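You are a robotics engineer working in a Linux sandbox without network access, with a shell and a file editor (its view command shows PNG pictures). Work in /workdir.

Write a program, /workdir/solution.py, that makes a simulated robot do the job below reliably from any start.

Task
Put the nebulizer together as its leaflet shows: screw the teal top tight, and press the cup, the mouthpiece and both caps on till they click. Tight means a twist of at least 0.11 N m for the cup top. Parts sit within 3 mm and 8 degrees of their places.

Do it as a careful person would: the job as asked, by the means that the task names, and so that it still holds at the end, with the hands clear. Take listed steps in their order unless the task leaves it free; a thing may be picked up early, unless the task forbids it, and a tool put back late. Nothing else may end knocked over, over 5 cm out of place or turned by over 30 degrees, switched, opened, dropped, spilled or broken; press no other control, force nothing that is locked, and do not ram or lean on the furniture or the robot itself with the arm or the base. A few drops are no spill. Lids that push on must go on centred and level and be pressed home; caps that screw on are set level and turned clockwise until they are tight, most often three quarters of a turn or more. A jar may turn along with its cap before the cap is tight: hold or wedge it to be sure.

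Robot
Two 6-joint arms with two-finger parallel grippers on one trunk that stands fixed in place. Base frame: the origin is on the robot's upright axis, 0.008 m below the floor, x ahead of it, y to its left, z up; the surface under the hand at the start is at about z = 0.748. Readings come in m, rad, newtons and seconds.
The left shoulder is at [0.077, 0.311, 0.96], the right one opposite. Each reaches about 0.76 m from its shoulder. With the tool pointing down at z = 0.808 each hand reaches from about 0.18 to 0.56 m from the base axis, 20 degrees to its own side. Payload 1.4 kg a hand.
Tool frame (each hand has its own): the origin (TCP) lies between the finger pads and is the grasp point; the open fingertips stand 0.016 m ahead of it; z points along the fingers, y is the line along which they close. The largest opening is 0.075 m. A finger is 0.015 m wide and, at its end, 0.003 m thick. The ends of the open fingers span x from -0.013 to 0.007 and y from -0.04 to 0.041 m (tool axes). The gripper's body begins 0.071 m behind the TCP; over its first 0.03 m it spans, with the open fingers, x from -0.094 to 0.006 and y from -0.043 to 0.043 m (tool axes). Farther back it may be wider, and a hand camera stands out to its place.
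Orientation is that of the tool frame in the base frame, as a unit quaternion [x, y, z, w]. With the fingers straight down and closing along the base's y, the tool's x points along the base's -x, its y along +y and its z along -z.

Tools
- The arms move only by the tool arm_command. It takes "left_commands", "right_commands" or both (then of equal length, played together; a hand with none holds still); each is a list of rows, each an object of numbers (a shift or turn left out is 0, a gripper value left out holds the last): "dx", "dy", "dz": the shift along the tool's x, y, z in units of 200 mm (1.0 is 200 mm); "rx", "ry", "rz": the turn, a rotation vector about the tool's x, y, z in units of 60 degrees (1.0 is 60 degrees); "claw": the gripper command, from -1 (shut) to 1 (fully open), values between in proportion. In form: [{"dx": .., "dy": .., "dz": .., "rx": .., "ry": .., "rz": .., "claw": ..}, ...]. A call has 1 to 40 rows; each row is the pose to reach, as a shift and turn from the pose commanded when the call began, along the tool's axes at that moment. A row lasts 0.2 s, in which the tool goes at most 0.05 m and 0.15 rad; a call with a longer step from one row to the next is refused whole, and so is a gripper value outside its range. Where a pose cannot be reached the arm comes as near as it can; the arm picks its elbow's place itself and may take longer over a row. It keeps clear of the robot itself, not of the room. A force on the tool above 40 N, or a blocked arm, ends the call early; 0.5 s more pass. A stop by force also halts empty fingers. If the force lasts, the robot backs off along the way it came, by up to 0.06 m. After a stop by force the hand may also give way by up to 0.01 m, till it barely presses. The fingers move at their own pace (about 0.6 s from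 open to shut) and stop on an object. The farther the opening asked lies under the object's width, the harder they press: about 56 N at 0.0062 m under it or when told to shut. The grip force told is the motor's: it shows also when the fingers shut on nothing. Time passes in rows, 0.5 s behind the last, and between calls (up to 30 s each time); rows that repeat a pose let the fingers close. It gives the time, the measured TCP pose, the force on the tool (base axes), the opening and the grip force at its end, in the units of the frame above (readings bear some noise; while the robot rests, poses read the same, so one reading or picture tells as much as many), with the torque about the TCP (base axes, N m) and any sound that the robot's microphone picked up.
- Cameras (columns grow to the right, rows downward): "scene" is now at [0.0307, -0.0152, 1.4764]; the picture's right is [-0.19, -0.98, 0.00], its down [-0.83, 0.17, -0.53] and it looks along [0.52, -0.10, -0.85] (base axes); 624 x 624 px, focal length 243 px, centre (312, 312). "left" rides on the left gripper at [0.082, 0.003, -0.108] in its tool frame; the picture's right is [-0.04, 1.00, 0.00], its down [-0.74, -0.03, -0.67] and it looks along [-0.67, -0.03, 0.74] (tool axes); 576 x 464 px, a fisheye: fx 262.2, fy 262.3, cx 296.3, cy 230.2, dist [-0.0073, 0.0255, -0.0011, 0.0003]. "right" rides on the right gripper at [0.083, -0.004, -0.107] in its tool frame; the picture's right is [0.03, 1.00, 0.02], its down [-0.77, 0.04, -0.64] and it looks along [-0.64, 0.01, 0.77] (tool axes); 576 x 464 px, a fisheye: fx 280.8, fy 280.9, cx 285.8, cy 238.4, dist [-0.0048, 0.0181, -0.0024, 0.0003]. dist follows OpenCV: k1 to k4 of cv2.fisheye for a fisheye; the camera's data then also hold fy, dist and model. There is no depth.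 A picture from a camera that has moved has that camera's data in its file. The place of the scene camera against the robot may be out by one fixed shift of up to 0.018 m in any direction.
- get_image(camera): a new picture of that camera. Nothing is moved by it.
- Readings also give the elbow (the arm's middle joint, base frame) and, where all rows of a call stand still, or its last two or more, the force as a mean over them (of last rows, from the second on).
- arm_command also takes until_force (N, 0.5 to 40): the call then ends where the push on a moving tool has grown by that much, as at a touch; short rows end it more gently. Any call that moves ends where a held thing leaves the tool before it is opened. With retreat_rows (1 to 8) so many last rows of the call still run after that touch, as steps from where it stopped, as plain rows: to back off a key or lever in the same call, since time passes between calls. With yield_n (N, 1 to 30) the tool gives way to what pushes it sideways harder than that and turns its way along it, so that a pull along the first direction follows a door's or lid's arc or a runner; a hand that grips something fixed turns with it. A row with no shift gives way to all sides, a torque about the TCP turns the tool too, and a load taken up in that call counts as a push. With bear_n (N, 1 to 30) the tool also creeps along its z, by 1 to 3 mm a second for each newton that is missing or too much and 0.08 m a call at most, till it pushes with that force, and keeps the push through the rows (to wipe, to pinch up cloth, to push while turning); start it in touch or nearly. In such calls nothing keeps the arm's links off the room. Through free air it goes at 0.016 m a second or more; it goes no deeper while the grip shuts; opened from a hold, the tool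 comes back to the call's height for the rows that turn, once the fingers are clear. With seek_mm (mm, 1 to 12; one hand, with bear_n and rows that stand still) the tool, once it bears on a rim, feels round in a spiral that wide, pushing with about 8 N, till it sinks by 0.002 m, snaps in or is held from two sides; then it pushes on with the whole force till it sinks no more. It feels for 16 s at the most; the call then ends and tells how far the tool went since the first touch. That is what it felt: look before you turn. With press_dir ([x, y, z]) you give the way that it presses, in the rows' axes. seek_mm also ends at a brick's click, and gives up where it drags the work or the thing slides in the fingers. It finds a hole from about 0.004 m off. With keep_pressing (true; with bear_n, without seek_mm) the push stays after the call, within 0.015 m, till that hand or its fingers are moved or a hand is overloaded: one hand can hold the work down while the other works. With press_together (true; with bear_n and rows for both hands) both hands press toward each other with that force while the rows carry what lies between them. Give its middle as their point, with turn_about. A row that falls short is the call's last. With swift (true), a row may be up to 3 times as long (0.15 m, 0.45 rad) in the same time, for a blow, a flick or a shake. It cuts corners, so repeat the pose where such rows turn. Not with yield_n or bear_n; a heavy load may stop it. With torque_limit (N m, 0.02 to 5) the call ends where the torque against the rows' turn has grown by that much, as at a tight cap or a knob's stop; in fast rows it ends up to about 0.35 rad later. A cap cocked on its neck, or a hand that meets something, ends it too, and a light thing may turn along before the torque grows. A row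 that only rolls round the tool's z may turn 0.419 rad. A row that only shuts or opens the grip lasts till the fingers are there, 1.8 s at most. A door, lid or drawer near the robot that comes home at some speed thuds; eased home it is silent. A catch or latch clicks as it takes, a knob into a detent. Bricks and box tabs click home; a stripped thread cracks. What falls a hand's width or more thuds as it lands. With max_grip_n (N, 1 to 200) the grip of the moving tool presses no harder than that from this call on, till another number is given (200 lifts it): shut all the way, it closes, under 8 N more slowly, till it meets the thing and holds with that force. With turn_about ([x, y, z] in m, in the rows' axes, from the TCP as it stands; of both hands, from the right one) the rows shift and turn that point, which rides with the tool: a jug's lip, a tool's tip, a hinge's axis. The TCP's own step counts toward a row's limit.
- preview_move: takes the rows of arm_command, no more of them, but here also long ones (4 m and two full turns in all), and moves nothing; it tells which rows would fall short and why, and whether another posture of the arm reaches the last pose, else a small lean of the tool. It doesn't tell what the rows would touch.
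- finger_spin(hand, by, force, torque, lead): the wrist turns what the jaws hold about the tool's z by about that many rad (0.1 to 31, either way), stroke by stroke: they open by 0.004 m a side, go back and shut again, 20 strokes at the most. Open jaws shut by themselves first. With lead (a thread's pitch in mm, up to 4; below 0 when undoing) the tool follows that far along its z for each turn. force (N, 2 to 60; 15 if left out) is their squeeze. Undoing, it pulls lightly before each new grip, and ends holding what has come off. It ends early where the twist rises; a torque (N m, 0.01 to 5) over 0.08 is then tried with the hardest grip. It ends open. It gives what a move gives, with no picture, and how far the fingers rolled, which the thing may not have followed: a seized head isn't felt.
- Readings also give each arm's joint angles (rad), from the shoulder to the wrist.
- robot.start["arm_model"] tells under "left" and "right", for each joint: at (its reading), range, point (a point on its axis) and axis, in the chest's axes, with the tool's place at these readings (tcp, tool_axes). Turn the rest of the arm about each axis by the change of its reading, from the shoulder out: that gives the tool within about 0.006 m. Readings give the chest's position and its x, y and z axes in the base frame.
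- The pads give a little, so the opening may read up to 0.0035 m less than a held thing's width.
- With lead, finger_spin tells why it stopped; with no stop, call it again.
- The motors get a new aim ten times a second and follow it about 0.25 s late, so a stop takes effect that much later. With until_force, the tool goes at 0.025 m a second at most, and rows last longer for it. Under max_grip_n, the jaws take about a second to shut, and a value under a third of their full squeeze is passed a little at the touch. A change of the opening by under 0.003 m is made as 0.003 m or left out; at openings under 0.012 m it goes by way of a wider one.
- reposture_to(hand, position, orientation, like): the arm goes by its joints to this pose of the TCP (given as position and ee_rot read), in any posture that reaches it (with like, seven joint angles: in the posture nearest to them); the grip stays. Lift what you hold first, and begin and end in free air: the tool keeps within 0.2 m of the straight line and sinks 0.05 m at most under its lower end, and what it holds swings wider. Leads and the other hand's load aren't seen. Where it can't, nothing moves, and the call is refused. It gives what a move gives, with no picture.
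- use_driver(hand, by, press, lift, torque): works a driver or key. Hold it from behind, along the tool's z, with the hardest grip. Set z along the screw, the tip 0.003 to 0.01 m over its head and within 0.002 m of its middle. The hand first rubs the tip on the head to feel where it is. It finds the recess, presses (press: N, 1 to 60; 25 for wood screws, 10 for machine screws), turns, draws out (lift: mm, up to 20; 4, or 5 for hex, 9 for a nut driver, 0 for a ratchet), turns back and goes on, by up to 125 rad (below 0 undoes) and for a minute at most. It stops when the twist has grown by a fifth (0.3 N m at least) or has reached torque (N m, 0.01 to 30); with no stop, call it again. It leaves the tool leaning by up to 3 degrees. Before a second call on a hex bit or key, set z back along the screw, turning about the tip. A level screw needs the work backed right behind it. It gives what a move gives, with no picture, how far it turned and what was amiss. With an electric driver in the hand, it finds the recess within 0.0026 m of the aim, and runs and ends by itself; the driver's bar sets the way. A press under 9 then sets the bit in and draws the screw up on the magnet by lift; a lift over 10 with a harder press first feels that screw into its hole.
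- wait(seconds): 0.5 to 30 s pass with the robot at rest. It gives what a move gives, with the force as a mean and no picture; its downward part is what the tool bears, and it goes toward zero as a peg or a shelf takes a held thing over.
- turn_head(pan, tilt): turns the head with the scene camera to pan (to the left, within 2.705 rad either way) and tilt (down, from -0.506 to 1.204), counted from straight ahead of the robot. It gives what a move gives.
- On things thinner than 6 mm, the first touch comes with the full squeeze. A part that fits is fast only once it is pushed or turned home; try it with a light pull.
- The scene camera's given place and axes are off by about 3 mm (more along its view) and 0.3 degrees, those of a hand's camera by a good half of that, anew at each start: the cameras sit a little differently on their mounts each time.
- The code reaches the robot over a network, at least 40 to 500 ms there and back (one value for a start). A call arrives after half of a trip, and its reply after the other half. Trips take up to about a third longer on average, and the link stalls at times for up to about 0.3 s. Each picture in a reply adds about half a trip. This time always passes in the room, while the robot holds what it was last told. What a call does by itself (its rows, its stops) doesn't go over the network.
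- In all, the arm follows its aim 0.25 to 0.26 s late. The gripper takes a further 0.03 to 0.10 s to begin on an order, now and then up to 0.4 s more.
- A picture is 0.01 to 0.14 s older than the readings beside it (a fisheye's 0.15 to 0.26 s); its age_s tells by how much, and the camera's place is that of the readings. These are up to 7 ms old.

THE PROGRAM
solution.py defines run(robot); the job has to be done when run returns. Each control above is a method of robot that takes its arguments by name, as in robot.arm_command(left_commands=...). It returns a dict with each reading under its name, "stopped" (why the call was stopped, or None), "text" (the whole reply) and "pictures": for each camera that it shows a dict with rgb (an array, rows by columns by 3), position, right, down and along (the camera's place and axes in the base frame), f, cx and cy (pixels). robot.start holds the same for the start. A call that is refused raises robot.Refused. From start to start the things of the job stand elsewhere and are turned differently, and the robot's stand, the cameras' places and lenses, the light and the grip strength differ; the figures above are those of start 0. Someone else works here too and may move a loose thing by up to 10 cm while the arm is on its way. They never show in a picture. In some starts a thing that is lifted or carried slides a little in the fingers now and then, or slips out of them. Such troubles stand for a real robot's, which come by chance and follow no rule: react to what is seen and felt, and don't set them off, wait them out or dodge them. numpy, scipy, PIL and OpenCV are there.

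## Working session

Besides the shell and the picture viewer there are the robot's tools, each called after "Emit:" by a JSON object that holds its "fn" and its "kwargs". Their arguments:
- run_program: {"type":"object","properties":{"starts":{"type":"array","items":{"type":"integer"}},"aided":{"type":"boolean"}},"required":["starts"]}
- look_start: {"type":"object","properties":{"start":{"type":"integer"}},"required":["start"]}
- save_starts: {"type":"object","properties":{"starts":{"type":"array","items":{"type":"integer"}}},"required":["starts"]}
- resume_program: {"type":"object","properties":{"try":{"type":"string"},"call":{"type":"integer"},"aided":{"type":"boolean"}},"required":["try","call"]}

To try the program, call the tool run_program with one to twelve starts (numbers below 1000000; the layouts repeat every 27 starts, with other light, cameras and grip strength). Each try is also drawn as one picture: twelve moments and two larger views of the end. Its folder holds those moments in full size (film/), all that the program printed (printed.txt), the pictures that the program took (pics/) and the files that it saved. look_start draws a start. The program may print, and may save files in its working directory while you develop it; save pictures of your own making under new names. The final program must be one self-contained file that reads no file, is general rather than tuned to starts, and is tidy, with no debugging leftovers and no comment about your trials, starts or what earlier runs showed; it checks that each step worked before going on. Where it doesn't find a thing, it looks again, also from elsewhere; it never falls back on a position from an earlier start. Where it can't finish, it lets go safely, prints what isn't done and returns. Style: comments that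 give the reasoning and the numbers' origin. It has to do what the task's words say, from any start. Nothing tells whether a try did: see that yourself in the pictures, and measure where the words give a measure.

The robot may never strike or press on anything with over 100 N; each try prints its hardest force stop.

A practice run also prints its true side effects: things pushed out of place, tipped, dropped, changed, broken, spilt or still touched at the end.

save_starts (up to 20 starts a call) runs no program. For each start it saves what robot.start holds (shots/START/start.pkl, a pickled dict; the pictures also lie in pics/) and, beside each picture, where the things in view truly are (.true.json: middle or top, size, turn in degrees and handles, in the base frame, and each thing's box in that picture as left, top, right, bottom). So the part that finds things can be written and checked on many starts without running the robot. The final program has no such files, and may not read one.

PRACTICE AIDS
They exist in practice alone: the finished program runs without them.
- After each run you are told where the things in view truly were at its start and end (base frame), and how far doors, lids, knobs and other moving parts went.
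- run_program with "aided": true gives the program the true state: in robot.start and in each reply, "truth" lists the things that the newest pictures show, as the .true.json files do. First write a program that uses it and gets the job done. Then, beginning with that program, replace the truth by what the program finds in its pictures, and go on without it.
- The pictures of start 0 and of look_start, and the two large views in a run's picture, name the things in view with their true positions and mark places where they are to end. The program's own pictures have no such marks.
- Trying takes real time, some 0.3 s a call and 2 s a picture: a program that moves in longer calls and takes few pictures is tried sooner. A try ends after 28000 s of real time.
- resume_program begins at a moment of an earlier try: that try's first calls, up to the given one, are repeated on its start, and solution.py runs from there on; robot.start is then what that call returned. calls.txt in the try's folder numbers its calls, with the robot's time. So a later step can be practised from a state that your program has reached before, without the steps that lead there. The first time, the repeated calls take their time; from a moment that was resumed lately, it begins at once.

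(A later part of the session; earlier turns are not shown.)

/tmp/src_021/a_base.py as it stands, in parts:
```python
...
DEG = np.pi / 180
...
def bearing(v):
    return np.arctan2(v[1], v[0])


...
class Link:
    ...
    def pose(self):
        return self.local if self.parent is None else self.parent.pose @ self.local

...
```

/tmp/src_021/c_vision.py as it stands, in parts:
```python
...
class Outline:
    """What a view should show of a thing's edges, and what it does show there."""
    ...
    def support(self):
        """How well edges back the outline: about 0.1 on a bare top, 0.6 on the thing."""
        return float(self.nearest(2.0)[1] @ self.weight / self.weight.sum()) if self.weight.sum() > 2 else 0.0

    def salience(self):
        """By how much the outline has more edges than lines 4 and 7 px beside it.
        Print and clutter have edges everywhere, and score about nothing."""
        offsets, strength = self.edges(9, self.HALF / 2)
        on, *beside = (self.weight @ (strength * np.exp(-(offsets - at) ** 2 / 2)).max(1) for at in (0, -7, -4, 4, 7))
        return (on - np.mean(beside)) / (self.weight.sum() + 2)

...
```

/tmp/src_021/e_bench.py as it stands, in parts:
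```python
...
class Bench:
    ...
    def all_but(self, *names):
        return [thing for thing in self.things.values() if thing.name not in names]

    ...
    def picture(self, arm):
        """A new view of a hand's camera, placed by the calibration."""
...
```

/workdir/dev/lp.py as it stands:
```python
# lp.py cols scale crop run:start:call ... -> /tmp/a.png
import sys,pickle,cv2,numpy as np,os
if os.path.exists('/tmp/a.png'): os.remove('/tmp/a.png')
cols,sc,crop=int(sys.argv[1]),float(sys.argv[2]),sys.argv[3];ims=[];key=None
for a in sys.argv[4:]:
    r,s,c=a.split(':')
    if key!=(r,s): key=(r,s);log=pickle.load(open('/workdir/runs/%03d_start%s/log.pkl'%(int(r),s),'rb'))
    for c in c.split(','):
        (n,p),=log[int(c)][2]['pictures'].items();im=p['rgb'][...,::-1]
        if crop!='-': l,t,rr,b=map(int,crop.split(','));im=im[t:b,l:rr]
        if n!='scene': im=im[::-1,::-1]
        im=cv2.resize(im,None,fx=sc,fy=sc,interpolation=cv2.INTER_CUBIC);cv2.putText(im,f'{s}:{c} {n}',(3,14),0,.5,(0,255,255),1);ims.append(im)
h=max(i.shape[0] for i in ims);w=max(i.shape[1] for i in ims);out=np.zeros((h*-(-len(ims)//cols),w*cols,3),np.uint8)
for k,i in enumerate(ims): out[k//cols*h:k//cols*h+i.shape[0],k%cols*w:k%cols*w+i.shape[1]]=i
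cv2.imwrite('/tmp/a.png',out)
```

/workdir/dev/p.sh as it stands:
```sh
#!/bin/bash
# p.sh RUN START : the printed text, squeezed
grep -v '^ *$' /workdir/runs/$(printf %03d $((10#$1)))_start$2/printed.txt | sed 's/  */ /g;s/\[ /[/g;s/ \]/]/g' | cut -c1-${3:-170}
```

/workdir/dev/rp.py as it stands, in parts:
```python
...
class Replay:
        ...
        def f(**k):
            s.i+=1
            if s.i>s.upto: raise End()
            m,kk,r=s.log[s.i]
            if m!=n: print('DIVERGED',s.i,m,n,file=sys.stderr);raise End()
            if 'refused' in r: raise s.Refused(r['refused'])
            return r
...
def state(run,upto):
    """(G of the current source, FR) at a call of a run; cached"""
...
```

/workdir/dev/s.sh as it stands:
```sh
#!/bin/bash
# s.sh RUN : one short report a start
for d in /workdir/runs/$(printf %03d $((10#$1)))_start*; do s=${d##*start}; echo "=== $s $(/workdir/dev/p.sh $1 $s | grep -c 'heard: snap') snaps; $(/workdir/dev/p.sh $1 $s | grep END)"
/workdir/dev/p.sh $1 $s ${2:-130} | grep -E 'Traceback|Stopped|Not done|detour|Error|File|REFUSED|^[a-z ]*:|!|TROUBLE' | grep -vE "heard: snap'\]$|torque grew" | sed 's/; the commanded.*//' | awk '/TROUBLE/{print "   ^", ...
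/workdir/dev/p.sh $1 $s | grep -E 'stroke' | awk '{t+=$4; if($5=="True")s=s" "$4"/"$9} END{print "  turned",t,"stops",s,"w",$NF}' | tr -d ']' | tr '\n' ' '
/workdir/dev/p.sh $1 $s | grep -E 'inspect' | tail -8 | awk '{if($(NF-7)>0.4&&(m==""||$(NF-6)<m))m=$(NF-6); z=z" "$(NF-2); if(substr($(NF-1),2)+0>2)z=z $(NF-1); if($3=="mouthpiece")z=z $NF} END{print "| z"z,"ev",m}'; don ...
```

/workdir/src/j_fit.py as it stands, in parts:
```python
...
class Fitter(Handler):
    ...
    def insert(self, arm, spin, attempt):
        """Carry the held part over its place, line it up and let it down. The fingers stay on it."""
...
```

Emit:
{"fn": "run_program", "kwargs": {"starts": [78,75,76,85,51,105,48,102,120,108,109,112], "aided": true}}

```text
start 78: the program ran to its end; ended at 1109 s after 660 calls; force stops 0; side effects: none; picture: runs/022_start78/film.png
truly, at the start (base frame, m): nebulizer compressor middle [0.555, 0.002, 0.779], turned -91.0 degrees; air filter middle [0.497, 0.191, 0.756], turned -30.0 degrees; saline vial middle [0.519, 0.238, 0.768], turned 2.0 degrees; mist baffle middle [0.529, 0.165, 0.766], turned 165.0 degrees; filter cap middle [0.495, 0.265, 0.759], turned 48.0 degrees; medicine cup middle [0.527, -0.205, 0.763], turned 50.0 degrees; cup top middle [0.507, -0.288, 0.764], turned -65.0 degrees; mouthpiece middle [0.572, -0.267, 0.768], turned -176.0 degrees; valve cap middle [0.564, -0.191, 0.751], turned 46.0 degrees; nebulizer cup tray middle [0.531, -0.251, 0.749], turned -84.0 degrees
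truly, at the end (base frame, m): nebulizer compressor middle [0.556, 0.002, 0.779], turned -91.0 degrees; saline vial middle [0.528, 0.058, 0.825], turned -25.0 degrees; mist baffle middle [0.563, -0.046, 0.849], turned 131.0 degrees; filter cap middle [0.583, 0.057, 0.816], turned 35.0 degrees; medicine cup middle [0.563, -0.046, 0.832], turned 163.0 degrees; cup top middle [0.563, -0.046, 0.871], turned -14.0 degrees; mouthpiece middle [0.542, -0.046, 0.902], turned -91.0 degrees; valve cap middle [0.563, -0.046, 0.928], turned -27.0 degrees; nebulizer cup tray middle [0.527, -0.251, 0.749], turned -84.0 degrees; nebulizer filter tray middle [0.528, 0.212, 0.748], turned -86.0 degrees

start 75: the program ran to its end; ended at 1004 s after 618 calls; force stops 0; side effects: none; picture: runs/022_start75/film.png
truly, at the start (base frame, m): nebulizer compressor middle [0.545, -0.029, 0.785], turned -107.0 degrees; air filter middle [0.551, 0.18, 0.762], turned -104.0 degrees; saline vial middle [0.57, 0.269, 0.774], turned -71.0 degrees; mist baffle middle [0.587, 0.224, 0.772], turned 98.0 degrees; filter cap middle [0.532, 0.214, 0.765], turned -59.0 degrees; medicine cup middle [0.451, -0.211, 0.769], turned 131.0 degrees; cup top middle [0.471, -0.362, 0.766], turned 159.0 degrees; mouthpiece middle [0.498, -0.251, 0.773], turned 161.0 degrees; valve cap middle [0.529, -0.175, 0.758], turned 45.0 degrees; nebulizer cup tray middle [0.47, -0.221, 0.756], turned -109.0 degrees
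truly, at the end (base frame, m): nebulizer compressor middle [0.545, -0.029, 0.785], turned -107.0 degrees; saline vial middle [0.536, 0.029, 0.827], turned -101.0 degrees; mist baffle middle [0.539, -0.074, 0.85], turned 67.0 degrees; filter cap middle [0.584, 0.014, 0.819], turned -90.0 degrees; medicine cup middle [0.539, -0.075, 0.834], turned -61.0 degrees; cup top middle [0.539, -0.075, 0.871], turned 127.0 degrees; mouthpiece middle [0.52, -0.068, 0.9], turned -108.0 degrees; valve cap middle [0.539, -0.074, 0.924], turned 86.0 degrees; nebulizer cup tray middle [0.468, -0.222, 0.756], turned -110.0 degrees; nebulizer filter tray middle [0.577, 0.221, 0.755], turned -95.0 degrees

start 76: the program ran to its end; ended at 923 s after 654 calls; force stops 0; side effects: none; picture: runs/022_start76/film.png
truly, at the start (base frame, m): nebulizer compressor middle [0.596, -0.041, 0.779], turned -74.0 degrees; air filter middle [0.5, 0.188, 0.756], turned -106.0 degrees; saline vial middle [0.549, 0.234, 0.768], turned 1.0 degrees; mist baffle middle [0.556, 0.199, 0.766], turned 85.0 degrees; filter cap middle [0.495, 0.274, 0.759], turned 53.0 degrees; medicine cup middle [0.542, -0.213, 0.772], turned -92.0 degrees; cup top middle [0.543, -0.278, 0.764], turned -158.0 degrees; mouthpiece middle [0.611, -0.279, 0.767], turned 177.0 degrees; valve cap middle [0.623, -0.21, 0.751], turned -38.0 degrees; nebulizer filter tray middle [0.521, 0.221, 0.748], turned -81.0 degrees; nebulizer cup tray middle [0.574, -0.257, 0.749], turned -93.0 degrees
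truly, at the end (base frame, m): nebulizer compressor middle [0.596, -0.041, 0.779], turned -74.0 degrees; saline vial middle [0.554, 0.005, 0.825], turned 34.0 degrees; mist baffle middle [0.617, -0.085, 0.849], turned 70.0 degrees; filter cap middle [0.606, 0.02, 0.816], turned 24.0 degrees; medicine cup middle [0.618, -0.085, 0.832], turned -73.0 degrees; cup top middle [0.618, -0.085, 0.871], turned -130.0 degrees; mouthpiece middle [0.597, -0.09, 0.903], turned -75.0 degrees; valve cap middle [0.618, -0.085, 0.928], turned -36.0 degrees; nebulizer filter tray middle [0.521, 0.221, 0.748], turned -81.0 degrees; nebulizer cup tray middle [0.574, -0.257, 0.749], turned -93.0 degrees

start 85: the program ran to its end; ended at 1280 s after 827 calls; force stops 0; side effects: none; picture: runs/022_start85/film.png
truly, at the start (base frame, m): nebulizer compressor middle [0.557, 0.043, 0.785], turned -88.0 degrees; air filter middle [0.456, 0.204, 0.763], turned 94.0 degrees; saline vial middle [0.52, 0.24, 0.774], turned 52.0 degrees; mist baffle middle [0.533, 0.177, 0.772], turned -77.0 degrees; filter cap middle [0.494, 0.282, 0.766], turned 145.0 degrees; medicine cup middle [0.531, -0.24, 0.77], turned 103.0 degrees; cup top middle [0.543, -0.343, 0.767], turned 108.0 degrees; mouthpiece middle [0.572, -0.198, 0.774], turned -158.0 degrees; valve cap middle [0.538, -0.144, 0.758], turned 95.0 degrees; nebulizer filter tray middle [0.505, 0.241, 0.755], turned -85.0 degrees; nebulizer cup tray middle [0.531, -0.194, 0.757], turned -68.0 degrees
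truly, at the end (base frame, m): nebulizer compressor middle [0.557, 0.043, 0.785], turned -88.0 degrees; saline vial middle [0.528, 0.096, 0.829], turned 41.0 degrees; mist baffle middle [0.566, -0.003, 0.853], turned -105.0 degrees; filter cap middle [0.58, 0.098, 0.821], turned 116.0 degrees; medicine cup middle [0.567, -0.003, 0.836], turned -89.0 degrees; cup top middle [0.567, -0.003, 0.874], turned -178.0 degrees; mouthpiece middle [0.546, -0.003, 0.904], turned -90.0 degrees; valve cap middle [0.566, -0.003, 0.928], turned 63.0 degrees; nebulizer filter tray middle [0.505, 0.241, 0.755], turned -85.0 degrees; nebulizer cup tray middle [0.529, -0.194, 0.757], turned -69.0 degrees

start 51: the program ran to its end; ended at 990 s after 658 calls; force stops 0; side effects: none; picture: runs/022_start51/film.png
truly, at the start (base frame, m): nebulizer compressor middle [0.555, 0.002, 0.779], turned -91.0 degrees; air filter middle [0.497, 0.191, 0.756], turned -30.0 degrees; saline vial middle [0.519, 0.238, 0.768], turned 2.0 degrees; mist baffle middle [0.529, 0.165, 0.766], turned 165.0 degrees; filter cap middle [0.495, 0.265, 0.759], turned 48.0 degrees; medicine cup middle [0.527, -0.205, 0.763], turned 50.0 degrees; cup top middle [0.507, -0.288, 0.764], turned -65.0 degrees; mouthpiece middle [0.572, -0.267, 0.768], turned -176.0 degrees; valve cap middle [0.564, -0.191, 0.751], turned 46.0 degrees; nebulizer cup tray middle [0.531, -0.251, 0.749], turned -84.0 degrees
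truly, at the end (base frame, m): nebulizer compressor middle [0.556, 0.002, 0.779], turned -91.0 degrees; saline vial middle [0.529, 0.058, 0.825], turned -30.0 degrees; mist baffle middle [0.562, -0.046, 0.849], turned 164.0 degrees; filter cap middle [0.583, 0.057, 0.816], turned 19.0 degrees; medicine cup middle [0.563, -0.046, 0.832], turned 138.0 degrees; cup top middle [0.563, -0.046, 0.871], turned -2.0 degrees; mouthpiece middle [0.542, -0.047, 0.902], turned -89.0 degrees; valve cap middle [0.563, -0.046, 0.928], turned 28.0 degrees; nebulizer cup tray middle [0.527, -0.251, 0.749], turned -83.0 degrees; nebulizer filter tray middle [0.528, 0.212, 0.748], turned -86.0 degrees

start 105: the program ran to its end; ended at 1179 s after 765 calls; force stops 0; side effects: none; picture: runs/022_start105/film.png
truly, at the start (base frame, m): nebulizer compressor middle [0.555, 0.002, 0.779], turned -91.0 degrees; air filter middle [0.497, 0.191, 0.756], turned -30.0 degrees; saline vial middle [0.519, 0.238, 0.768], turned 2.0 degrees; mist baffle middle [0.529, 0.165, 0.766], turned 165.0 degrees; filter cap middle [0.495, 0.265, 0.759], turned 48.0 degrees; medicine cup middle [0.527, -0.205, 0.763], turned 50.0 degrees; cup top middle [0.507, -0.288, 0.764], turned -65.0 degrees; mouthpiece middle [0.572, -0.267, 0.768], turned -176.0 degrees; valve cap middle [0.564, -0.191, 0.751], turned 46.0 degrees; nebulizer cup tray middle [0.531, -0.251, 0.749], turned -84.0 degrees
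truly, at the end (base frame, m): nebulizer compressor middle [0.497, 0.0, 0.779], turned -84.0 degrees; saline vial middle [0.463, 0.052, 0.825], turned -37.0 degrees; mist baffle middle [0.51, -0.047, 0.849], turned 138.0 degrees; filter cap middle [0.516, 0.058, 0.816], turned 48.0 degrees; medicine cup middle [0.51, -0.047, 0.832], turned 127.0 degrees; cup top middle [0.51, -0.047, 0.871], turned -14.0 degrees; mouthpiece middle [0.489, -0.05, 0.902], turned -84.0 degrees; valve cap middle [0.51, -0.047, 0.928], turned 53.0 degrees; nebulizer cup tray middle [0.539, -0.247, 0.749], turned -85.0 degrees; nebulizer filter tray middle [0.528, 0.212, 0.748], turned -86.0 degrees

start 48: the program ran to its end; ended at 926 s after 573 calls; force stops 0; side effects: none; picture: runs/022_start48/film.png
truly, at the start (base frame, m): nebulizer compressor middle [0.545, -0.029, 0.785], turned -107.0 degrees; air filter middle [0.551, 0.18, 0.762], turned -104.0 degrees; saline vial middle [0.57, 0.269, 0.774], turned -71.0 degrees; mist baffle middle [0.587, 0.224, 0.772], turned 98.0 degrees; filter cap middle [0.532, 0.214, 0.765], turned -59.0 degrees; medicine cup middle [0.451, -0.211, 0.769], turned 131.0 degrees; cup top middle [0.471, -0.362, 0.766], turned 159.0 degrees; mouthpiece middle [0.498, -0.251, 0.773], turned 161.0 degrees; valve cap middle [0.529, -0.175, 0.758], turned 45.0 degrees; nebulizer cup tray middle [0.47, -0.221, 0.756], turned -109.0 degrees
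truly, at the end (base frame, m): nebulizer compressor middle [0.545, -0.029, 0.785], turned -107.0 degrees; saline vial middle [0.536, 0.029, 0.827], turned -104.0 degrees; mist baffle middle [0.539, -0.074, 0.85], turned 66.0 degrees; filter cap middle [0.584, 0.014, 0.819], turned -68.0 degrees; medicine cup middle [0.539, -0.075, 0.834], turned -63.0 degrees; cup top middle [0.539, -0.075, 0.871], turned 122.0 degrees; mouthpiece middle [0.52, -0.068, 0.9], turned -108.0 degrees; valve cap middle [0.539, -0.074, 0.924], turned 26.0 degrees; nebulizer cup tray middle [0.469, -0.222, 0.756], turned -109.0 degrees; nebulizer filter tray middle [0.577, 0.222, 0.755], turned -95.0 degrees

start 102: the program ran to its end; ended at 1030 s after 613 calls; force stops 0; side effects: none; picture: runs/022_start102/film.png
truly, at the start (base frame, m): nebulizer compressor middle [0.545, -0.029, 0.785], turned -107.0 degrees; air filter middle [0.551, 0.18, 0.762], turned -104.0 degrees; saline vial middle [0.57, 0.269, 0.774], turned -71.0 degrees; mist baffle middle [0.587, 0.224, 0.772], turned 98.0 degrees; filter cap middle [0.532, 0.214, 0.765], turned -59.0 degrees; medicine cup middle [0.451, -0.211, 0.769], turned 131.0 degrees; cup top middle [0.471, -0.362, 0.766], turned 159.0 degrees; mouthpiece middle [0.498, -0.251, 0.773], turned 161.0 degrees; valve cap middle [0.529, -0.175, 0.758], turned 45.0 degrees; nebulizer cup tray middle [0.47, -0.221, 0.756], turned -109.0 degrees
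truly, at the end (base frame, m): nebulizer compressor middle [0.546, -0.029, 0.785], turned -107.0 degrees; saline vial middle [0.537, 0.029, 0.827], turned -104.0 degrees; mist baffle middle [0.539, -0.074, 0.85], turned 66.0 degrees; filter cap middle [0.585, 0.014, 0.819], turned -91.0 degrees; medicine cup middle [0.539, -0.075, 0.834], turned -63.0 degrees; cup top middle [0.539, -0.075, 0.871], turned 132.0 degrees; mouthpiece middle [0.52, -0.069, 0.9], turned -107.0 degrees; valve cap middle [0.539, -0.074, 0.924], turned 25.0 degrees; nebulizer cup tray middle [0.469, -0.222, 0.756], turned -109.0 degrees; nebulizer filter tray middle [0.577, 0.221, 0.755], turned -95.0 degrees

start 120: the program ran to its end; ended at 1062 s after 685 calls; force stops 0; side effects: none; picture: runs/022_start120/film.png
truly, at the start (base frame, m): nebulizer compressor middle [0.534, -0.083, 0.776], turned -99.0 degrees; air filter middle [0.496, 0.102, 0.751], turned -97.0 degrees; saline vial middle [0.589, 0.159, 0.764], turned -150.0 degrees; mist baffle middle [0.568, 0.124, 0.762], turned 110.0 degrees; filter cap middle [0.521, 0.177, 0.754], turned 20.0 degrees; medicine cup middle [0.477, -0.319, 0.758], turned 6.0 degrees; cup top middle [0.424, -0.339, 0.759], turned 165.0 degrees; mouthpiece middle [0.532, -0.357, 0.752], turned -78.0 degrees; valve cap middle [0.545, -0.282, 0.745], turned -133.0 degrees; nebulizer cup tray middle [0.486, -0.31, 0.744], turned -116.0 degrees
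truly, at the end (base frame, m): nebulizer compressor middle [0.534, -0.083, 0.776], turned -99.0 degrees; saline vial middle [0.513, -0.019, 0.825], turned -162.0 degrees; mist baffle middle [0.535, -0.136, 0.851], turned 117.0 degrees; filter cap middle [0.571, -0.027, 0.816], turned 6.0 degrees; medicine cup middle [0.534, -0.135, 0.833], turned -16.0 degrees; cup top middle [0.534, -0.135, 0.875], turned -136.0 degrees; mouthpiece middle [0.512, -0.132, 0.908], turned -97.0 degrees; valve cap middle [0.534, -0.135, 0.935], turned -112.0 degrees; nebulizer cup tray middle [0.485, -0.31, 0.744], turned -116.0 degrees; nebulizer filter tray middle [0.54, 0.142, 0.742], turned -97.0 degrees

start 108: the program ran to its end; ended at 848 s after 612 calls; force stops 0; side effects: none; picture: runs/022_start108/film.png
truly, at the start (base frame, m): nebulizer compressor middle [0.518, -0.033, 0.786], turned -111.0 degrees; air filter middle [0.499, 0.211, 0.764], turned 72.0 degrees; saline vial middle [0.566, 0.278, 0.775], turned 14.0 degrees; mist baffle middle [0.572, 0.175, 0.773], turned 88.0 degrees; filter cap middle [0.487, 0.273, 0.766], turned 80.0 degrees; medicine cup middle [0.42, -0.24, 0.771], turned -27.0 degrees; cup top middle [0.429, -0.293, 0.771], turned -159.0 degrees; mouthpiece middle [0.502, -0.264, 0.775], turned -178.0 degrees; valve cap middle [0.488, -0.187, 0.759], turned 169.0 degrees; nebulizer cup tray middle [0.465, -0.247, 0.757], turned -88.0 degrees; nebulizer filter tray middle [0.532, 0.221, 0.756], turned -96.0 degrees
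truly, at the end (base frame, m): nebulizer compressor middle [0.518, -0.033, 0.786], turned -111.0 degrees; saline vial middle [0.512, 0.026, 0.829], turned -21.0 degrees; mist baffle middle [0.508, -0.077, 0.851], turned 67.0 degrees; filter cap middle [0.559, 0.008, 0.82], turned 41.0 degrees; medicine cup middle [0.509, -0.078, 0.835], turned -59.0 degrees; cup top middle [0.509, -0.078, 0.872], turned -110.0 degrees; mouthpiece middle [0.49, -0.071, 0.901], turned -110.0 degrees; valve cap middle [0.509, -0.077, 0.925], turned 103.0 degrees; nebulizer cup tray middle [0.463, -0.247, 0.757], turned -88.0 degrees; nebulizer filter tray middle [0.53, 0.221, 0.756], turned -96.0 degrees

start 109: the program ran to its end; ended at 1023 s after 664 calls; force stops 0; side effects: none; picture: runs/022_start109/film.png
truly, at the start (base frame, m): nebulizer compressor middle [0.548, -0.08, 0.784], turned -112.0 degrees; air filter middle [0.527, 0.138, 0.761], turned -22.0 degrees; saline vial middle [0.592, 0.158, 0.773], turned -138.0 degrees; mist baffle middle [0.587, 0.093, 0.771], turned 171.0 degrees; filter cap middle [0.523, 0.207, 0.764], turned 100.0 degrees; medicine cup middle [0.434, -0.25, 0.768], turned 108.0 degrees; cup top middle [0.423, -0.409, 0.765], turned 31.0 degrees; mouthpiece middle [0.492, -0.294, 0.773], turned 152.0 degrees; valve cap middle [0.516, -0.212, 0.757], turned 74.0 degrees; nebulizer cup tray middle [0.47, -0.26, 0.755], turned -118.0 degrees
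truly, at the end (base frame, m): nebulizer compressor middle [0.548, -0.08, 0.784], turned -112.0 degrees; saline vial middle [0.544, -0.021, 0.827], turned -161.0 degrees; mist baffle middle [0.538, -0.125, 0.85], turned 131.0 degrees; filter cap middle [0.591, -0.04, 0.819], turned 76.0 degrees; medicine cup middle [0.538, -0.125, 0.834], turned -179.0 degrees; cup top middle [0.538, -0.125, 0.871], turned 38.0 degrees; mouthpiece middle [0.52, -0.118, 0.9], turned -113.0 degrees; valve cap middle [0.538, -0.125, 0.924], turned 22.0 degrees; nebulizer cup tray middle [0.468, -0.26, 0.755], turned -119.0 degrees; nebulizer filter tray middle [0.562, 0.161, 0.754], turned -107.0 degrees

start 112: the program ran to its end; ended at 936 s after 615 calls; force stops 0; side effects: none; picture: runs/022_start112/film.png
truly, at the start (base frame, m): nebulizer compressor middle [0.557, 0.043, 0.785], turned -88.0 degrees; air filter middle [0.456, 0.204, 0.763], turned 94.0 degrees; saline vial middle [0.52, 0.24, 0.774], turned 52.0 degrees; mist baffle middle [0.533, 0.177, 0.772], turned -77.0 degrees; filter cap middle [0.494, 0.282, 0.766], turned 145.0 degrees; medicine cup middle [0.531, -0.24, 0.77], turned 103.0 degrees; cup top middle [0.543, -0.343, 0.767], turned 108.0 degrees; mouthpiece middle [0.572, -0.198, 0.774], turned -158.0 degrees; valve cap middle [0.538, -0.144, 0.758], turned 95.0 degrees; nebulizer filter tray middle [0.505, 0.241, 0.755], turned -85.0 degrees; nebulizer cup tray middle [0.531, -0.194, 0.757], turned -68.0 degrees
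truly, at the end (base frame, m): nebulizer compressor middle [0.557, 0.043, 0.785], turned -88.0 degrees; saline vial middle [0.529, 0.096, 0.829], turned 41.0 degrees; mist baffle middle [0.566, -0.002, 0.853], turned -105.0 degrees; filter cap middle [0.58, 0.098, 0.821], turned 132.0 degrees; medicine cup middle [0.567, -0.003, 0.836], turned -87.0 degrees; cup top middle [0.567, -0.003, 0.874], turned -178.0 degrees; mouthpiece middle [0.547, -0.003, 0.904], turned -88.0 degrees; valve cap middle [0.567, -0.003, 0.928], turned 140.0 degrees; nebulizer filter tray middle [0.505, 0.241, 0.755], turned -85.0 degrees; nebulizer cup tray middle [0.53, -0.194, 0.757], turned -69.0 degrees
```

```bash
cd /workdir; dev/s.sh 22 2>&1 | cut -c1-200
```

```text
=== 102 4 snaps; END calls 614 pics 134 cpu 134
  turned -776.78 stops  -88.82/-0.07 -1.84/-0.14 w 18.5 | z 61.3 61.5 61.0 65.5 87.4 111.7 138.5y0 181.0 ev 0.31
=== 105 4 snaps; END calls 766 pics 166 cpu 457
medicine cup: the right hand is held up by something < [217] take_hold
medicine cup: the right hand is held up by something < [238] take_hold
medicine cup: the right hand is held up by something < [259] take_hold
medicine cup: the medicine cup is no longer where it was < [274] pick
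[293] detour 7.18
cup top: the cup top is no longer where it was < [496] pick
valve cap: the valve cap is no longer where it was < [683] pick
  turned -705.86 stops  -106.11/-0.08 -1.94/-0.17 w 19.8 | z 60.8 60.8 60.8 64.8 86.8 110.7 137.6y0 180.6 ev 0.22
=== 108 4 snaps; END calls 613 pics 134 cpu 133
 !481 stopped in row 1 (right hand): the held thing left the tool
  turned -690.16 stops  -7.19/-0.04 -2.47/-0.19 w 18.4 | z 60.0 60.2 60.7 64.0 86.0 110.2 136.8y1 179.2 ev 0.3
=== 109 4 snaps; END calls 665 pics 145 cpu 348
[218] detour 5.33
mist baffle: the mist baffle is no longer where it was < [360] pick
  turned -778.54 stops  -88.52/-0.02 -3.93/-0.06 w 18.8 | z 61.6 61.7 61.1 65.5 87.3 111.4 137.8y-1 180.0 ev 0.29
=== 112 4 snaps; END calls 616 pics 136 cpu 139
  turned -698.54 stops  -26.36/-0.14 -2.2/-0.09 w 18.7 | z 61.3 61.4 60.7 64.9 87.4 111.1 138.1y0 179.8 ev 0.28
=== 120 4 snaps; END calls 686 pics 151 cpu 394
[213] detour 5.42
  turned -685.53 stops  -31.26/-0.15 -2.35/-0.16 w 21.5 | z 61.0 61.7 61.1 65.5 87.1 111.4 137.9y2 179.9 ev 0.26
=== 48 4 snaps; END calls 574 pics 138 cpu 168
  turned -792.95 stops  -95.85/-0.04 -11.64/-0.07 w 18.7 | z 61.2 61.4 60.8 65.3 87.2 111.5 138.2y-1 180.7 ev 0.31
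=== 51 4 snaps; END calls 659 pics 140 cpu 369
[218] detour 6.48
  turned -698.85 stops  -83.68/-0.11 -2.38/-0.03 w 19.6 | z 60.9 60.9 60.9 64.9 86.9 110.9 137.9y2 180.8 ev 0.3
=== 75 4 snaps; END calls 619 pics 139 cpu 153
  turned -778.76 stops  -91.33/-0.07 -1.83/-0.13 w 18.5 | z 61.3 61.5 61.0 65.4 87.4 111.7 138.5y-1 181.0 ev 0.26
=== 76 4 snaps; END calls 655 pics 138 cpu 130
filter cap: the compressor is no longer where it was < [104] take_hold
 !477 stopped in row 1 (right hand): the held thing left the tool
  turned -705.58 stops  -3.4/-0.14 -3.43/-0.16 w 20.2 | z 61.4 61.4 61.3 65.2 87.1 110.9 138.7y-1 180.4 ev 0.2
=== 78 4 snaps; END calls 661 pics 140 cpu 360
[210] detour 6.98
  turned -698.16 stops  -82.55/-0.12 -2.25/-0.14 w 20.0 | z 60.9 60.8 60.8 64.8 86.8 110.7 137.7y0 180.6 ev 0.16
=== 85 4 snaps; END calls 828 pics 192 cpu 206
 !400 stopped in row 2 (right hand): the held thing left the tool
valve cap: the valve cap is no longer where it was < [554] pick
valve cap: the valve cap is no longer where it was < [580] pick
valve cap: the valve cap is no longer where it was < [610] pick
valve cap: the valve cap is no longer where it was < [636] pick
valve cap: the valve cap is no longer where it was < [663] pick
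valve cap: the valve cap is no longer where it was < [691] pick
valve cap: the valve cap is no longer where it was < [721] pick
valve cap: the valve cap is no longer where it was < [748] pick
  turned -675.38 stops  -5.16/-0.14 -2.15/-0.16 w 18.9 | z 61.5 61.6 60.9 65.2 87.7 111.5 138.5y-2 180.4 ev 0.22
```

```bash
cd /workdir; dev/p.sh 22 85 190 | awk '/== valve/{f=1} f' | grep -v TROUBLE | head -60; echo ======; dev/p.sh 22 105 190 | awk '/== medicine/{f=1} f' | grep -v TROUBLE| head -42; echo =====;  dev/p.sh 22 76 190 | awk '/== filter cap/{f=1} f' | head -8
```

```text
[543] == valve cap ('right', 49, 21, 8.0)
[547] ms [0.54 0.84 0.5] [-1.9 -0.5 0.7] [0.7 0.2 0.8 0.4 -1. 0.] E 144.5 -33.4 3.4 t1 y93 T 144.6 -35.7 4.4 t0 y-178
[554] ms [-0.04 0.78 0.5] [0.6 -1.4 0.6] [-0. -0.2 -0.1 -0.1 0.1 -0.] E 144.7 -33.5 3.3 t1 y93 T 144.6 -35.7 4.4 t0 y-178
valve cap: the valve cap is no longer where it was
[572] find valve cap 0.59 [530.91 -147.58 757.99] 1.0
[572] == valve cap ('right', 49, 21, 8.3)
[575] ms [0.57 0.84 0.49] [0.8 -2. -0.1] [-0.2 0. 0.1 0.3 -0.9 0.1] E 144.1 -36.0 2.5 t1 y92 T 144.6 -35.7 4.4 t0 y-178
[580] ms [0.05 0.76 0.46] [-2.3 0.2 -0.7] [-0.1 -0.2 -0.1 -0. 0.2 0.] E 144.3 -36.1 2.4 t1 y92 T 144.6 -35.7 4.4 t0 y-178
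valve cap: the valve cap is no longer where it was
[599] find valve cap 0.59 [530.98 -147.74 757.85] 1.0
[599] == valve cap ('right', 49, 21, 8.1)
[602] ms [0.49 0.83 0.49] [-2.1 -2. 0.5] [2. 0.9 1.3 0.5 -0.9 0.2] E 143.2 -33.6 3.6 t1 y92 T 144.6 -35.7 4.4 t0 y-178
[610] ms [0.06 0.76 0.46] [0.4 0. -1.2] [-0.6 -0.3 -0.6 -0.1 0.5 -0.] E 143.5 -34.2 3.0 t1 y92 T 144.6 -35.7 4.4 t0 y-178
valve cap: the valve cap is no longer where it was
[628] find valve cap 0.58 [530.94 -147.57 757.86] 1.0
[628] == valve cap ('right', 49, 21, 7.9)
[631] ms [0.53 0.83 0.5] [-1.8 -1.6 0.8] [2.2 0.9 1.4 0.3 -0.6 0.2] E 143.1 -33.5 3.6 t1 y93 T 144.6 -35.7 4.4 t0 y-178
[636] ms [0.07 0.76 0.47] [0.1 -0.1 -1.4] [-0.8 -0.3 -0.9 -0. 0.7 0.] E 143.4 -34.4 2.7 t1 y93 T 144.6 -35.7 4.4 t0 y-178
valve cap: the valve cap is no longer where it was
[655] find valve cap 0.58 [530.97 -147.61 757.74] 1.0
[655] == valve cap ('right', 49, 21, 8.1)
[658] ms [0.48 0.84 0.53] [-1.8 -1.5 0.8] [2. 0.8 1.3 0.3 -1. 0.1] E 143.2 -33.7 3.5 t1 y92 T 144.6 -35.7 4.4 t0 y-178
[663] ms [0.05 0.76 0.47] [0.2 -0.1 -1.] [-0.8 -0.5 -0.8 0. 0.5 0.] E 143.6 -34.5 2.6 t1 y92 T 144.6 -35.7 4.4 t0 y-178
valve cap: the valve cap is no longer where it was
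[682] find valve cap 0.58 [530.92 -147.68 757.7] 1.0
[682] == valve cap ('right', 49, 21, 7.9)
[685] ms [0.53 0.83 0.52] [-1.7 -1.8 0.9] [2.2 0.9 1.3 0.3 -0.9 0.2] E 143.1 -33.5 3.4 t1 y93 T 144.6 -35.7 4.4 t0 y-178
[691] ms [0.06 0.75 0.47] [0.6 0.1 -1.3] [-0.9 -0.7 -0.8 -0.2 0.4 -0.1] E 143.8 -34.5 2.6 t0 y93 T 144.6 -35.7 4.4 t0 y-178
valve cap: the valve cap is no longer where it was
[710] find valve cap 0.57 [531.15 -147.5 757.54] 1.0
[710] == valve cap ('right', 49, 21, 8.2)
[713] ms [0.49 0.84 0.54] [-1.8 -1.5 1.3] [2.2 0.9 1.4 0.4 -1. 0.1] E 143.1 -33.4 3.3 t1 y92 T 144.6 -35.7 4.4 t0 y-178
[721] ms [0.05 0.77 0.49] [0.6 -0.2 -1.5] [-0.3 -0.1 -0.4 -0.1 0.4 -0.] E 143.2 -33.8 2.8 t1 y92 T 144.6 -35.7 4.4 t0 y-178
valve cap: the valve cap is no longer where it was
[739] find valve cap 0.59 [531.04 -147.47 757.61] 1.0
[739] == valve cap ('right', 49, 21, 7.9)
[742] ms [0.48 0.83 0.51] [-1.9 -1.2 1.] [2.1 0.9 1.4 0.3 -0.9 0.1] E 143.1 -33.6 3.4 t1 y93 T 144.6 -35.7 4.4 t0 y-178
[748] ms [0.03 0.76 0.47] [0.4 -0.4 -1.6] [-0.7 -0.2 -0.7 -0.2 0.4 -0.] E 143.3 -34.3 2.7 t1 y93 T 144.6 -35.7 4.4 t0 y-178
valve cap: the valve cap is no longer where it was
[766] find valve cap 0.58 [530.98 -147.51 757.59] 1.0
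[766] == valve cap ('right', 49, 21, 8.4)
[769] ms [0.52 0.71 0.47] [-1.6 -0.7 -0.1] [0.5 2. 1.5 1.1 -0.2 0.2] E 141.9 -35.3 3.5 t2 y92 T 144.6 -35.7 4.4 t0 y-178
[774] ms [0.26 0.52 0.58] [0.1 -0.5 -0.4] [0.2 -0.3 0.8 0.8 0.1 -0.] E 142.2 -35.1 4.4 t2 y92 T 144.6 -35.7 4.4 t0 y-178
[775] grip 27.0 28.02 55.0
[786] ms [0.47 0.58 0.28 0.81] [-1. -0.8 -0.1] [-0.1 1.3 0.] [-1.3 -0. 0.6 0.5 0.8 0.] E 2.0 -1.9 228.9 t1 y61 T 1.8 -2.8 229.0 t3 y151
[790] ms [0.48 0.45 0.28 0.82] [-0. -0.4 -0.] [0.3 0.2 0.4] [0.9 0. -0.7 -0.1 3.7 0.] E 1.8 0.3 202.3 t4 y60 T 0.8 -0.7 203.1 t2 y151
[796] ms [0.31 0.42 0.28 0.82] [0.8 0.1 0.9] [-0.3 -0.1 -0.2] [-0.2 0.1 -0.1 -0.2 -0.2 0.] E -0.2 0.7 190.9 t2 y60 T -0.2 0.4 191.8 t1 y151
[806] lowered 10 rubs 0 stalled 6.74 [-0.34 -0.55 -0.45] T -0.2 0.4 181.4 t1 y151
[808] ms [0.37 0.46 0.28 0.81] [-0.4 -0.1 -0.4] [-0. -0.3 0.4] [-0.5 0. -0.5 -0.1 -2.2 0.] E -0.3 0.6 180.5 t1 y60 T -0.2 0.4 181.4 t1 y151
[809] p 5 [-0.2 -0.22 -4.] [1.9 0.6 5.3]
[810] p 10 [-1.1 -0.22 -6.6] [0.6 0.2 10.1]
 !811 None ['heard: snap']
[811] p 15 [-3.2 -0.42 -10.5] [1.1 0.9 12.7]
[820] ms [0.48 0.51 0.28 0.82] [0.1 0.1 0.] [0. 0.5 0.1] [0.1 -0.2 0.5 1.2 0.5 0.] E 0.2 0.2 180.5 t1 y60 T -0.2 -0.7 180.4 t1 y151
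[826] inspect air filter 0.0 0.0 T 0.1 0.4 61.5 t0 y171
[826] inspect filter cap 0.72 0.47 T 0.0 -0.6 61.6 t0 y-156
[826] inspect saline vial 0.62 0.38 T 0.2 -0.4 60.9 t0 y129
[826] inspect medicine cup 0.26 0.3 T -0.2 0.4 65.2 t0 y-1
[826] inspect mist baffle 0.0 0.0 T -0.2 -0.7 87.7 t0 y-17
[826] inspect cup top 0.45 0.49 T -0.2 0.4 111.5 t0 y-90
======
[206] == medicine cup ('right', -63, 33, 5.4)
[210] ms [0.37 0.55 0.52] [-0.7 -2.2 0.5] [0.2 -0.4 0.2 0. 0. 0.9] E 159.0 -0.6 -3.5 t89 y-1 T 158.2 0.1 -4.1 t90 y134
medicine cup: the right hand is held up by something
[229] == medicine cup ('right', -63, 33, 5.4)
[232] ms [0.36 0.54 0.51] [0.1 0.6 -0.9] [0.9 -0.7 0.3 -0. -0.1 -1.1] E 161.7 -1.1 -3.2 t89 y3 T 159.4 2.0 -4.1 t90 y-96
medicine cup: the right hand is held up by something
[250] == medicine cup ('right', -63, 33, 5.3)
[253] ms [0.34 0.53 0.33] [0.7 6.7 -2.4] [0.3 0.7 -0.1 -0.4 0.1 -0.8] E 158.7 0.3 -3.2 t89 y-4 T 158.3 10.1 -4.1 t90 y-97
medicine cup: the right hand is held up by something
[271] == medicine cup ('right', -63, 33, 5.3)
[274] ms [0.01 0.53 0.57] [-2.6 -1.9 1.4] [0.3 0.7 0.1 -0.1 0. 0.7] E 160.0 -0.9 -3.2 t89 y-4 T 157.8 15.2 -4.1 t90 y-99
medicine cup: the medicine cup is no longer where it was
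[287] find valve cap 0.4 [567.7 -186.78 758.79] 1.0
[287] find cup top 0.34 [509.32 -283.45 772.08] 1.0
[287] find mouthpiece 0.32 [574.86 -262.03 776.06] 1.0
[293] find medicine cup 0.36 [529.3 -203.4 771.97] -0.0
[293] == medicine cup ('right', -49, 56, 28.1)
[293] detour 7.18
[296] ms [0.43 0.22 0.65] [2.8 -2.1 -1.] [-0.1 -0.1 0.2 0.2 -0.1 0.2] E 157.6 14.7 -3.9 t90 y-124 T 157.8 15.2 -4.1 t90 y-99
[302] ms [0.39 0.07 0.36] [0.2 -0.1 -0.9] [-0.5 -0.5 0.6 -0.3 0. -0.] E 158.0 14.2 -3.3 t90 y-95 T 157.8 15.2 -4.1 t90 y-99
[304] grip 14.4 16.05 53.2
[334] lowered 22 rubs 0 stalled 6.9 [-0.25 0.13 -3.64] T 76.6 -175.8 -8.1 t90 y14
[350] find medicine cup 0.44 [329.64 -141.96 767.86] 0.0
[350] == medicine cup ('left', 56, 36, 4.7)
[354] ms [0.54 0.26 0.8] [-1.7 -0.5 0.] [-0.2 -0.7 0.1 0.3 -0.6 -0.1] E 75.4 -176.5 -8.3 t89 y-82 T 76.7 -175.9 -8.0 t90 y14
[362] ms [0.54 0.12 0.88] [0.3 -1. 1.1] [0.4 0.2 0.1 0.1 -0.4 0.3] E 75.3 -176.1 -8.2 t90 y-86 T 76.7 -175.9 -8.0 t90 y14
[363] grip 38.4 40.09 53.0
[375] ms [0.46 0.27 0.82 0.63] [1.7 -3.3 -0.8] [0.4 -1.5 0.5] [-0. 0.1 -0.6 0. -0.2 0.] E 2.4 -5.1 107.1 t1 y45 T 3.4 -4.7 106.7 t2 y-149
[380] ms [0.41 0.28 0.82 0.64] [-1. 0.2 -1.1] [-0.1 -0.2 0.3] [0.2 -0. -0. 0.1 0.1 0.] E -1.3 -0.2 95.5 t1 y45 T -0.1 -0.3 94.7 t1 y-148
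[384] ms [0.41 0.33 0.82 0.65] [0.6 0. 0.6] [0. -0.2 0.3] [0. 0. 0.1 -0.1 -0.3 0.] E -0.9 0.0 86.6 t1 y45 T -0.0 0.7 85.7 t1 y-148
[393] lowered 9 rubs 0 stalled 3.98 [-0.41 0.6 -1.44] T -0.1 -0.3 65.8 t1 y-149
[395] ms [0.23 0.27 0.75 0.65] [0.1 0.2 -0.9] [-0.2 0. -0.2] [0.5 0. -1.2 -0.1 0.7 0.] E -0.3 -0.1 65.6 t1 y45 T -0.1 -0.3 65.8 t1 y-149
[405] ms [0.36 0.37 0.74 0.66] [-0.2 0.1 0.5] [0.1 -0.4 0.2] [0.1 -0.4 -0.4 -0.2 -0. 0.] E 0.1 -0.4 65.2 t0 y45 T 0.9 -0.4 65.8 t0 y-149
[409] ms [0.44 0.56 0.72] [1. -1.2 -1.1] [0.2 0.1 1.5 -0.4 -0.2 0.] E 0.3 -0.3 66.7 t1 y45 T 0.9 -0.4 65.8 t0 y-149
[416] ms [0.32 0.61 0.72] [-0.4 -0.3 -0.1] [0. -0.2 0.2 -0.2 -0. 0.] E 0.3 -0.5 66.9 t1 y45 T 0.9 -0.4 65.8 t0 y-149
[417] grip 39.0 40.09 53.2
[418] p 5 [2.19 -1.27 5.37] [1.3 0.6 9.6]
[419] p 10 [1.29 -0.97 3.77] [1.4 0.4 11.5]
[420] p 15 [0.99 -2.57 2.17] [0.1 0.4 16.3]
 !421 None ['heard: snap']
[421] p 20 [-1.61 -1.77 -0.23] [0.1 -0.3 19.1]
[432] ms [0.45 0.56 0.72] [0.5 2.3 1.3] [-0.1 0.1 0.9 0.1 -0. 0.] E 0.2 -0.3 65.9 t1 y45 T -0.1 -0.3 64.8 t0 y-149
=====
[93] == filter cap ('left', 42, 27, 4.5)
[97] ms [0.42 0.71 0.52] [-0.2 -1.2 0.8] [0.3 -0.2 0.2 -0.8 -1. -0.2] E -272.4 -32.8 2.5 t1 y74 T -272.2 -36.6 4.9 t0 y127
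filter cap: the compressor is no longer where it was
[104] TROUBLE take_hold
[113] == filter cap ('left', 42, 32, 4.6)
[116] ms [0.37 0.7 0.43] [-0.6 1.2 0.7] [0.1 0.1 0. -0.3 -0.4 0.] E -272.5 -33.6 2.5 t1 y74 T -272.2 -36.6 4.9 t0 y127
[121] ms [0.46 0.74 0.47] [0.1 -0.1 -0.] [0.1 -0. 0.3 -0.4 -1.2 -0.1] E -272.5 -33.5 2.8 t1 y74 T -272.2 -36.6 4.9 t0 y127
[122] grip 33.0 34.24 51.4
```

```bash
cd /workdir; python dev/lp.py 3 1 - 22:85:547,554,774 22:105:210 22:76:97,104; grep -n get_image runs/022_start105/calls.txt | head -24 | cut -c1-80 | tr '\n' ';'
```

```text
2:2 1.1 s get_image;4:4 2.1 s get_image;6:6 3.3 s get_image;8:8 10.2 s get_image;10:10 12.8 s get_image;12:12 16.3 s get_image;14:14 21.4 s get_image;16:16 24.7 s get_image;18:18 27.5 s get_image;20:20 29.8 s get_image;22:22 32.1 s get_image;25:25 71.0 s get_image;27:27 73.8 s get_image;29:29 77.7 s get_image;31:31 83.9 s get_image;33:33 87.5 s get_image;35:35 90.7 s get_image;37:37 93.1 s get_image;39:39 95.5 s get_image;43:43 133.1 s get_image;48:48 136.8 s get_image;58:58 155.0 s get_image;59:59 155.2 s get_image;60:60 155.3 s get_image;
```

View /tmp/a.png

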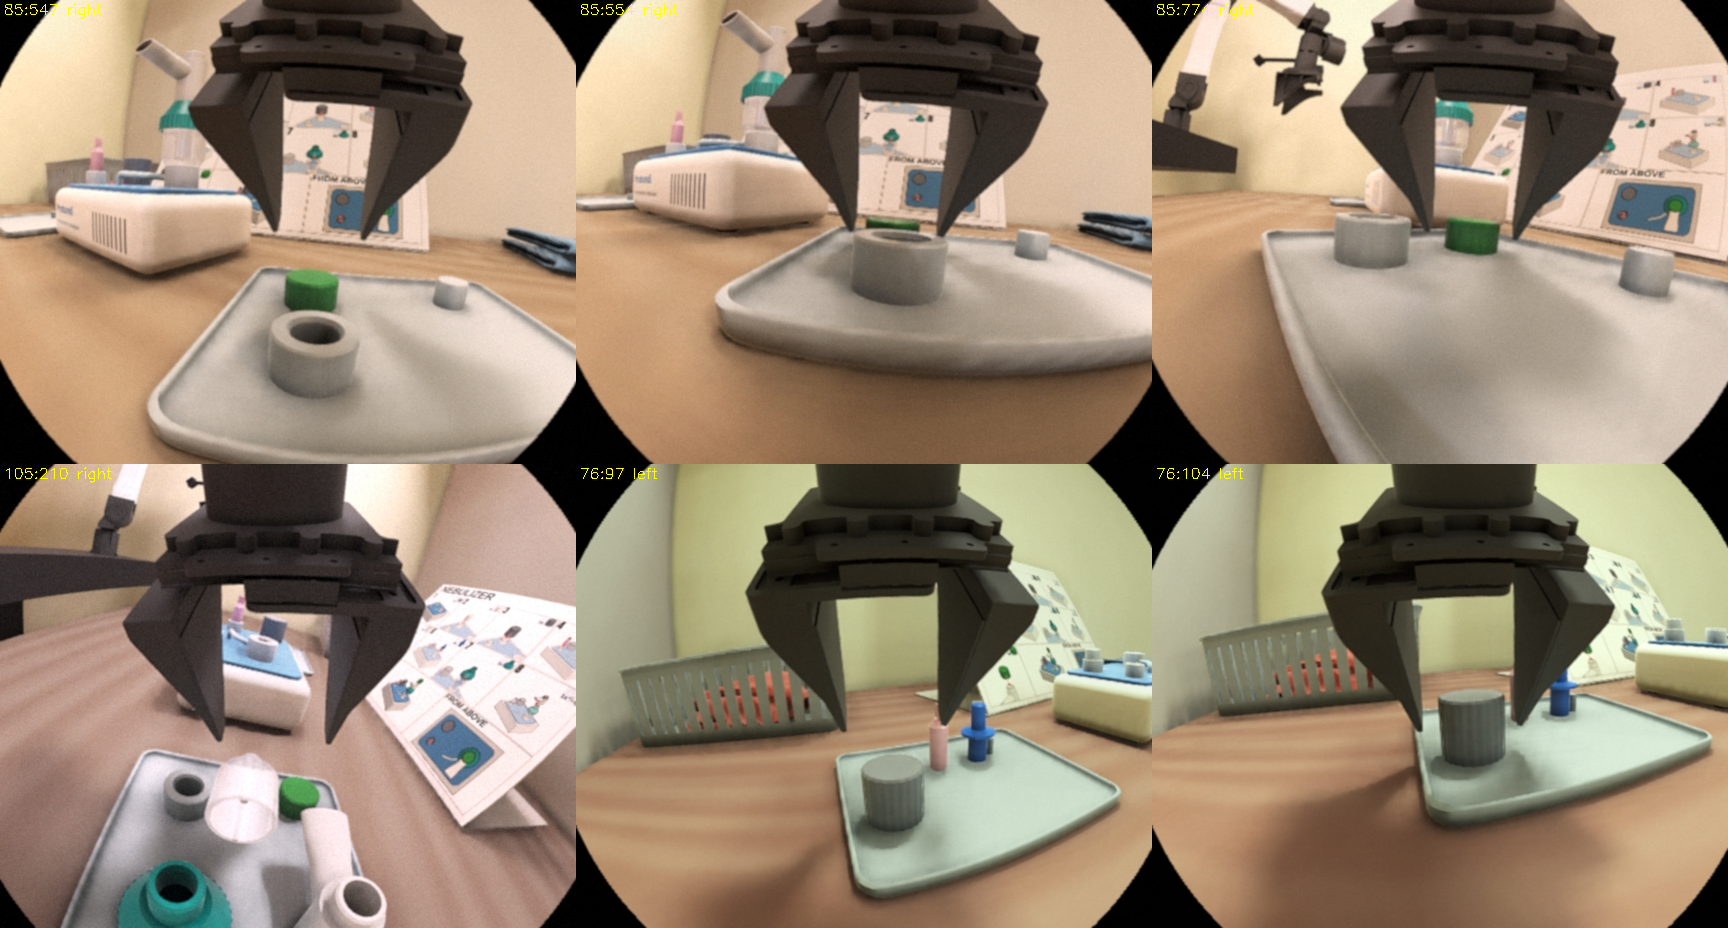

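```bash
cd /workdir; export OMP_NUM_THREADS=1 OPENBLAS_NUM_THREADS=1; cat > /tmp/e4.py <<'E'
import sys;sys.path.insert(0,'/workdir/dev')
from rp import *
import numpy as np
G,FR=state('022_start105',42)
globals().update({k:v for k,v in G.items() if not k.startswith('__')})
B=FR['step']['self']
for t in B.all_but(): print(t.name,t.middle*1e3,round(bearing(t.pose[:2,0])/DEG),round(t.evidence,2))
E
cat > /tmp/e5.py <<'E'
import sys;sys.path.insert(0,'/workdir/dev')
from rp import *
import numpy as np
for run,c in (('022_start76',103),('022_start85',553)):
    G,FR=state(run,c)
    globals().update({k:v for k,v in G.items() if not k.startswith('__')})
    B=FR['step']['self'];f=FR['take_hold'];arm,part=f['arm'],f['part']
    R=Replay(run);R.i=c;B.robot=R
    v=B.picture(arm);l=Outline(v,part,B.all_but());print(run,'share',l.share,l.salience(),l.support())
    l=Outline(v,B.compressor,B.all_but());print('  compressor',l.share,l.support(),l.salience())
E
python /tmp/e4.py & python /tmp/e5.py; wait
```

```text
ended at 104 End()
ended at 43 End()
compressor [482.36  -0.63 792.14] -83 0.0
left tray [515.35 212.18 751.32] 94 0.0
mist baffle [516.39 165.44 774.27] 2 0.57
air filter [484.47 191.07 764.98] -1 0.45
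filter cap [482.16 265.37 767.03] -4 0.46
saline vial [506.39 237.97 771.42] 0 0.42
small stands [551.18 217.64 758.67] -86 0.0
mouthpiece [ 559.3  -266.42  777.43] -178 0.31
cup top [ 493.91 -287.91  772.56] 1 0.39
valve cap [ 550.4  -190.77  759.51] 2 0.29
medicine cup [ 513.46 -205.64  772.36] -82 0.27Traceback (most recent call last):
  File "/tmp/e5.py", line 8, in <module>
    R=Replay(run);R.i=c;B.robot=R
  File "/workdir/dev/rp.py", line 6, in __init__
    def __init__(s,run,upto=None): s.log=pickle.load(open(f'/workdir/runs/{run}/log.pkl','rb'));s.start=s.log[0][2];s.i=0;s.upto=upto or len(s.log)-1
                                                     ~~~~^^^^^^^^^^^^^^^^^^^^^^^^^^^^^^^^^^^^^
FileNotFoundError: [Errno 2] No such file or directory: '/workdir/runs/<function run at 0x7fdd6971d3a0>/log.pkl'
```

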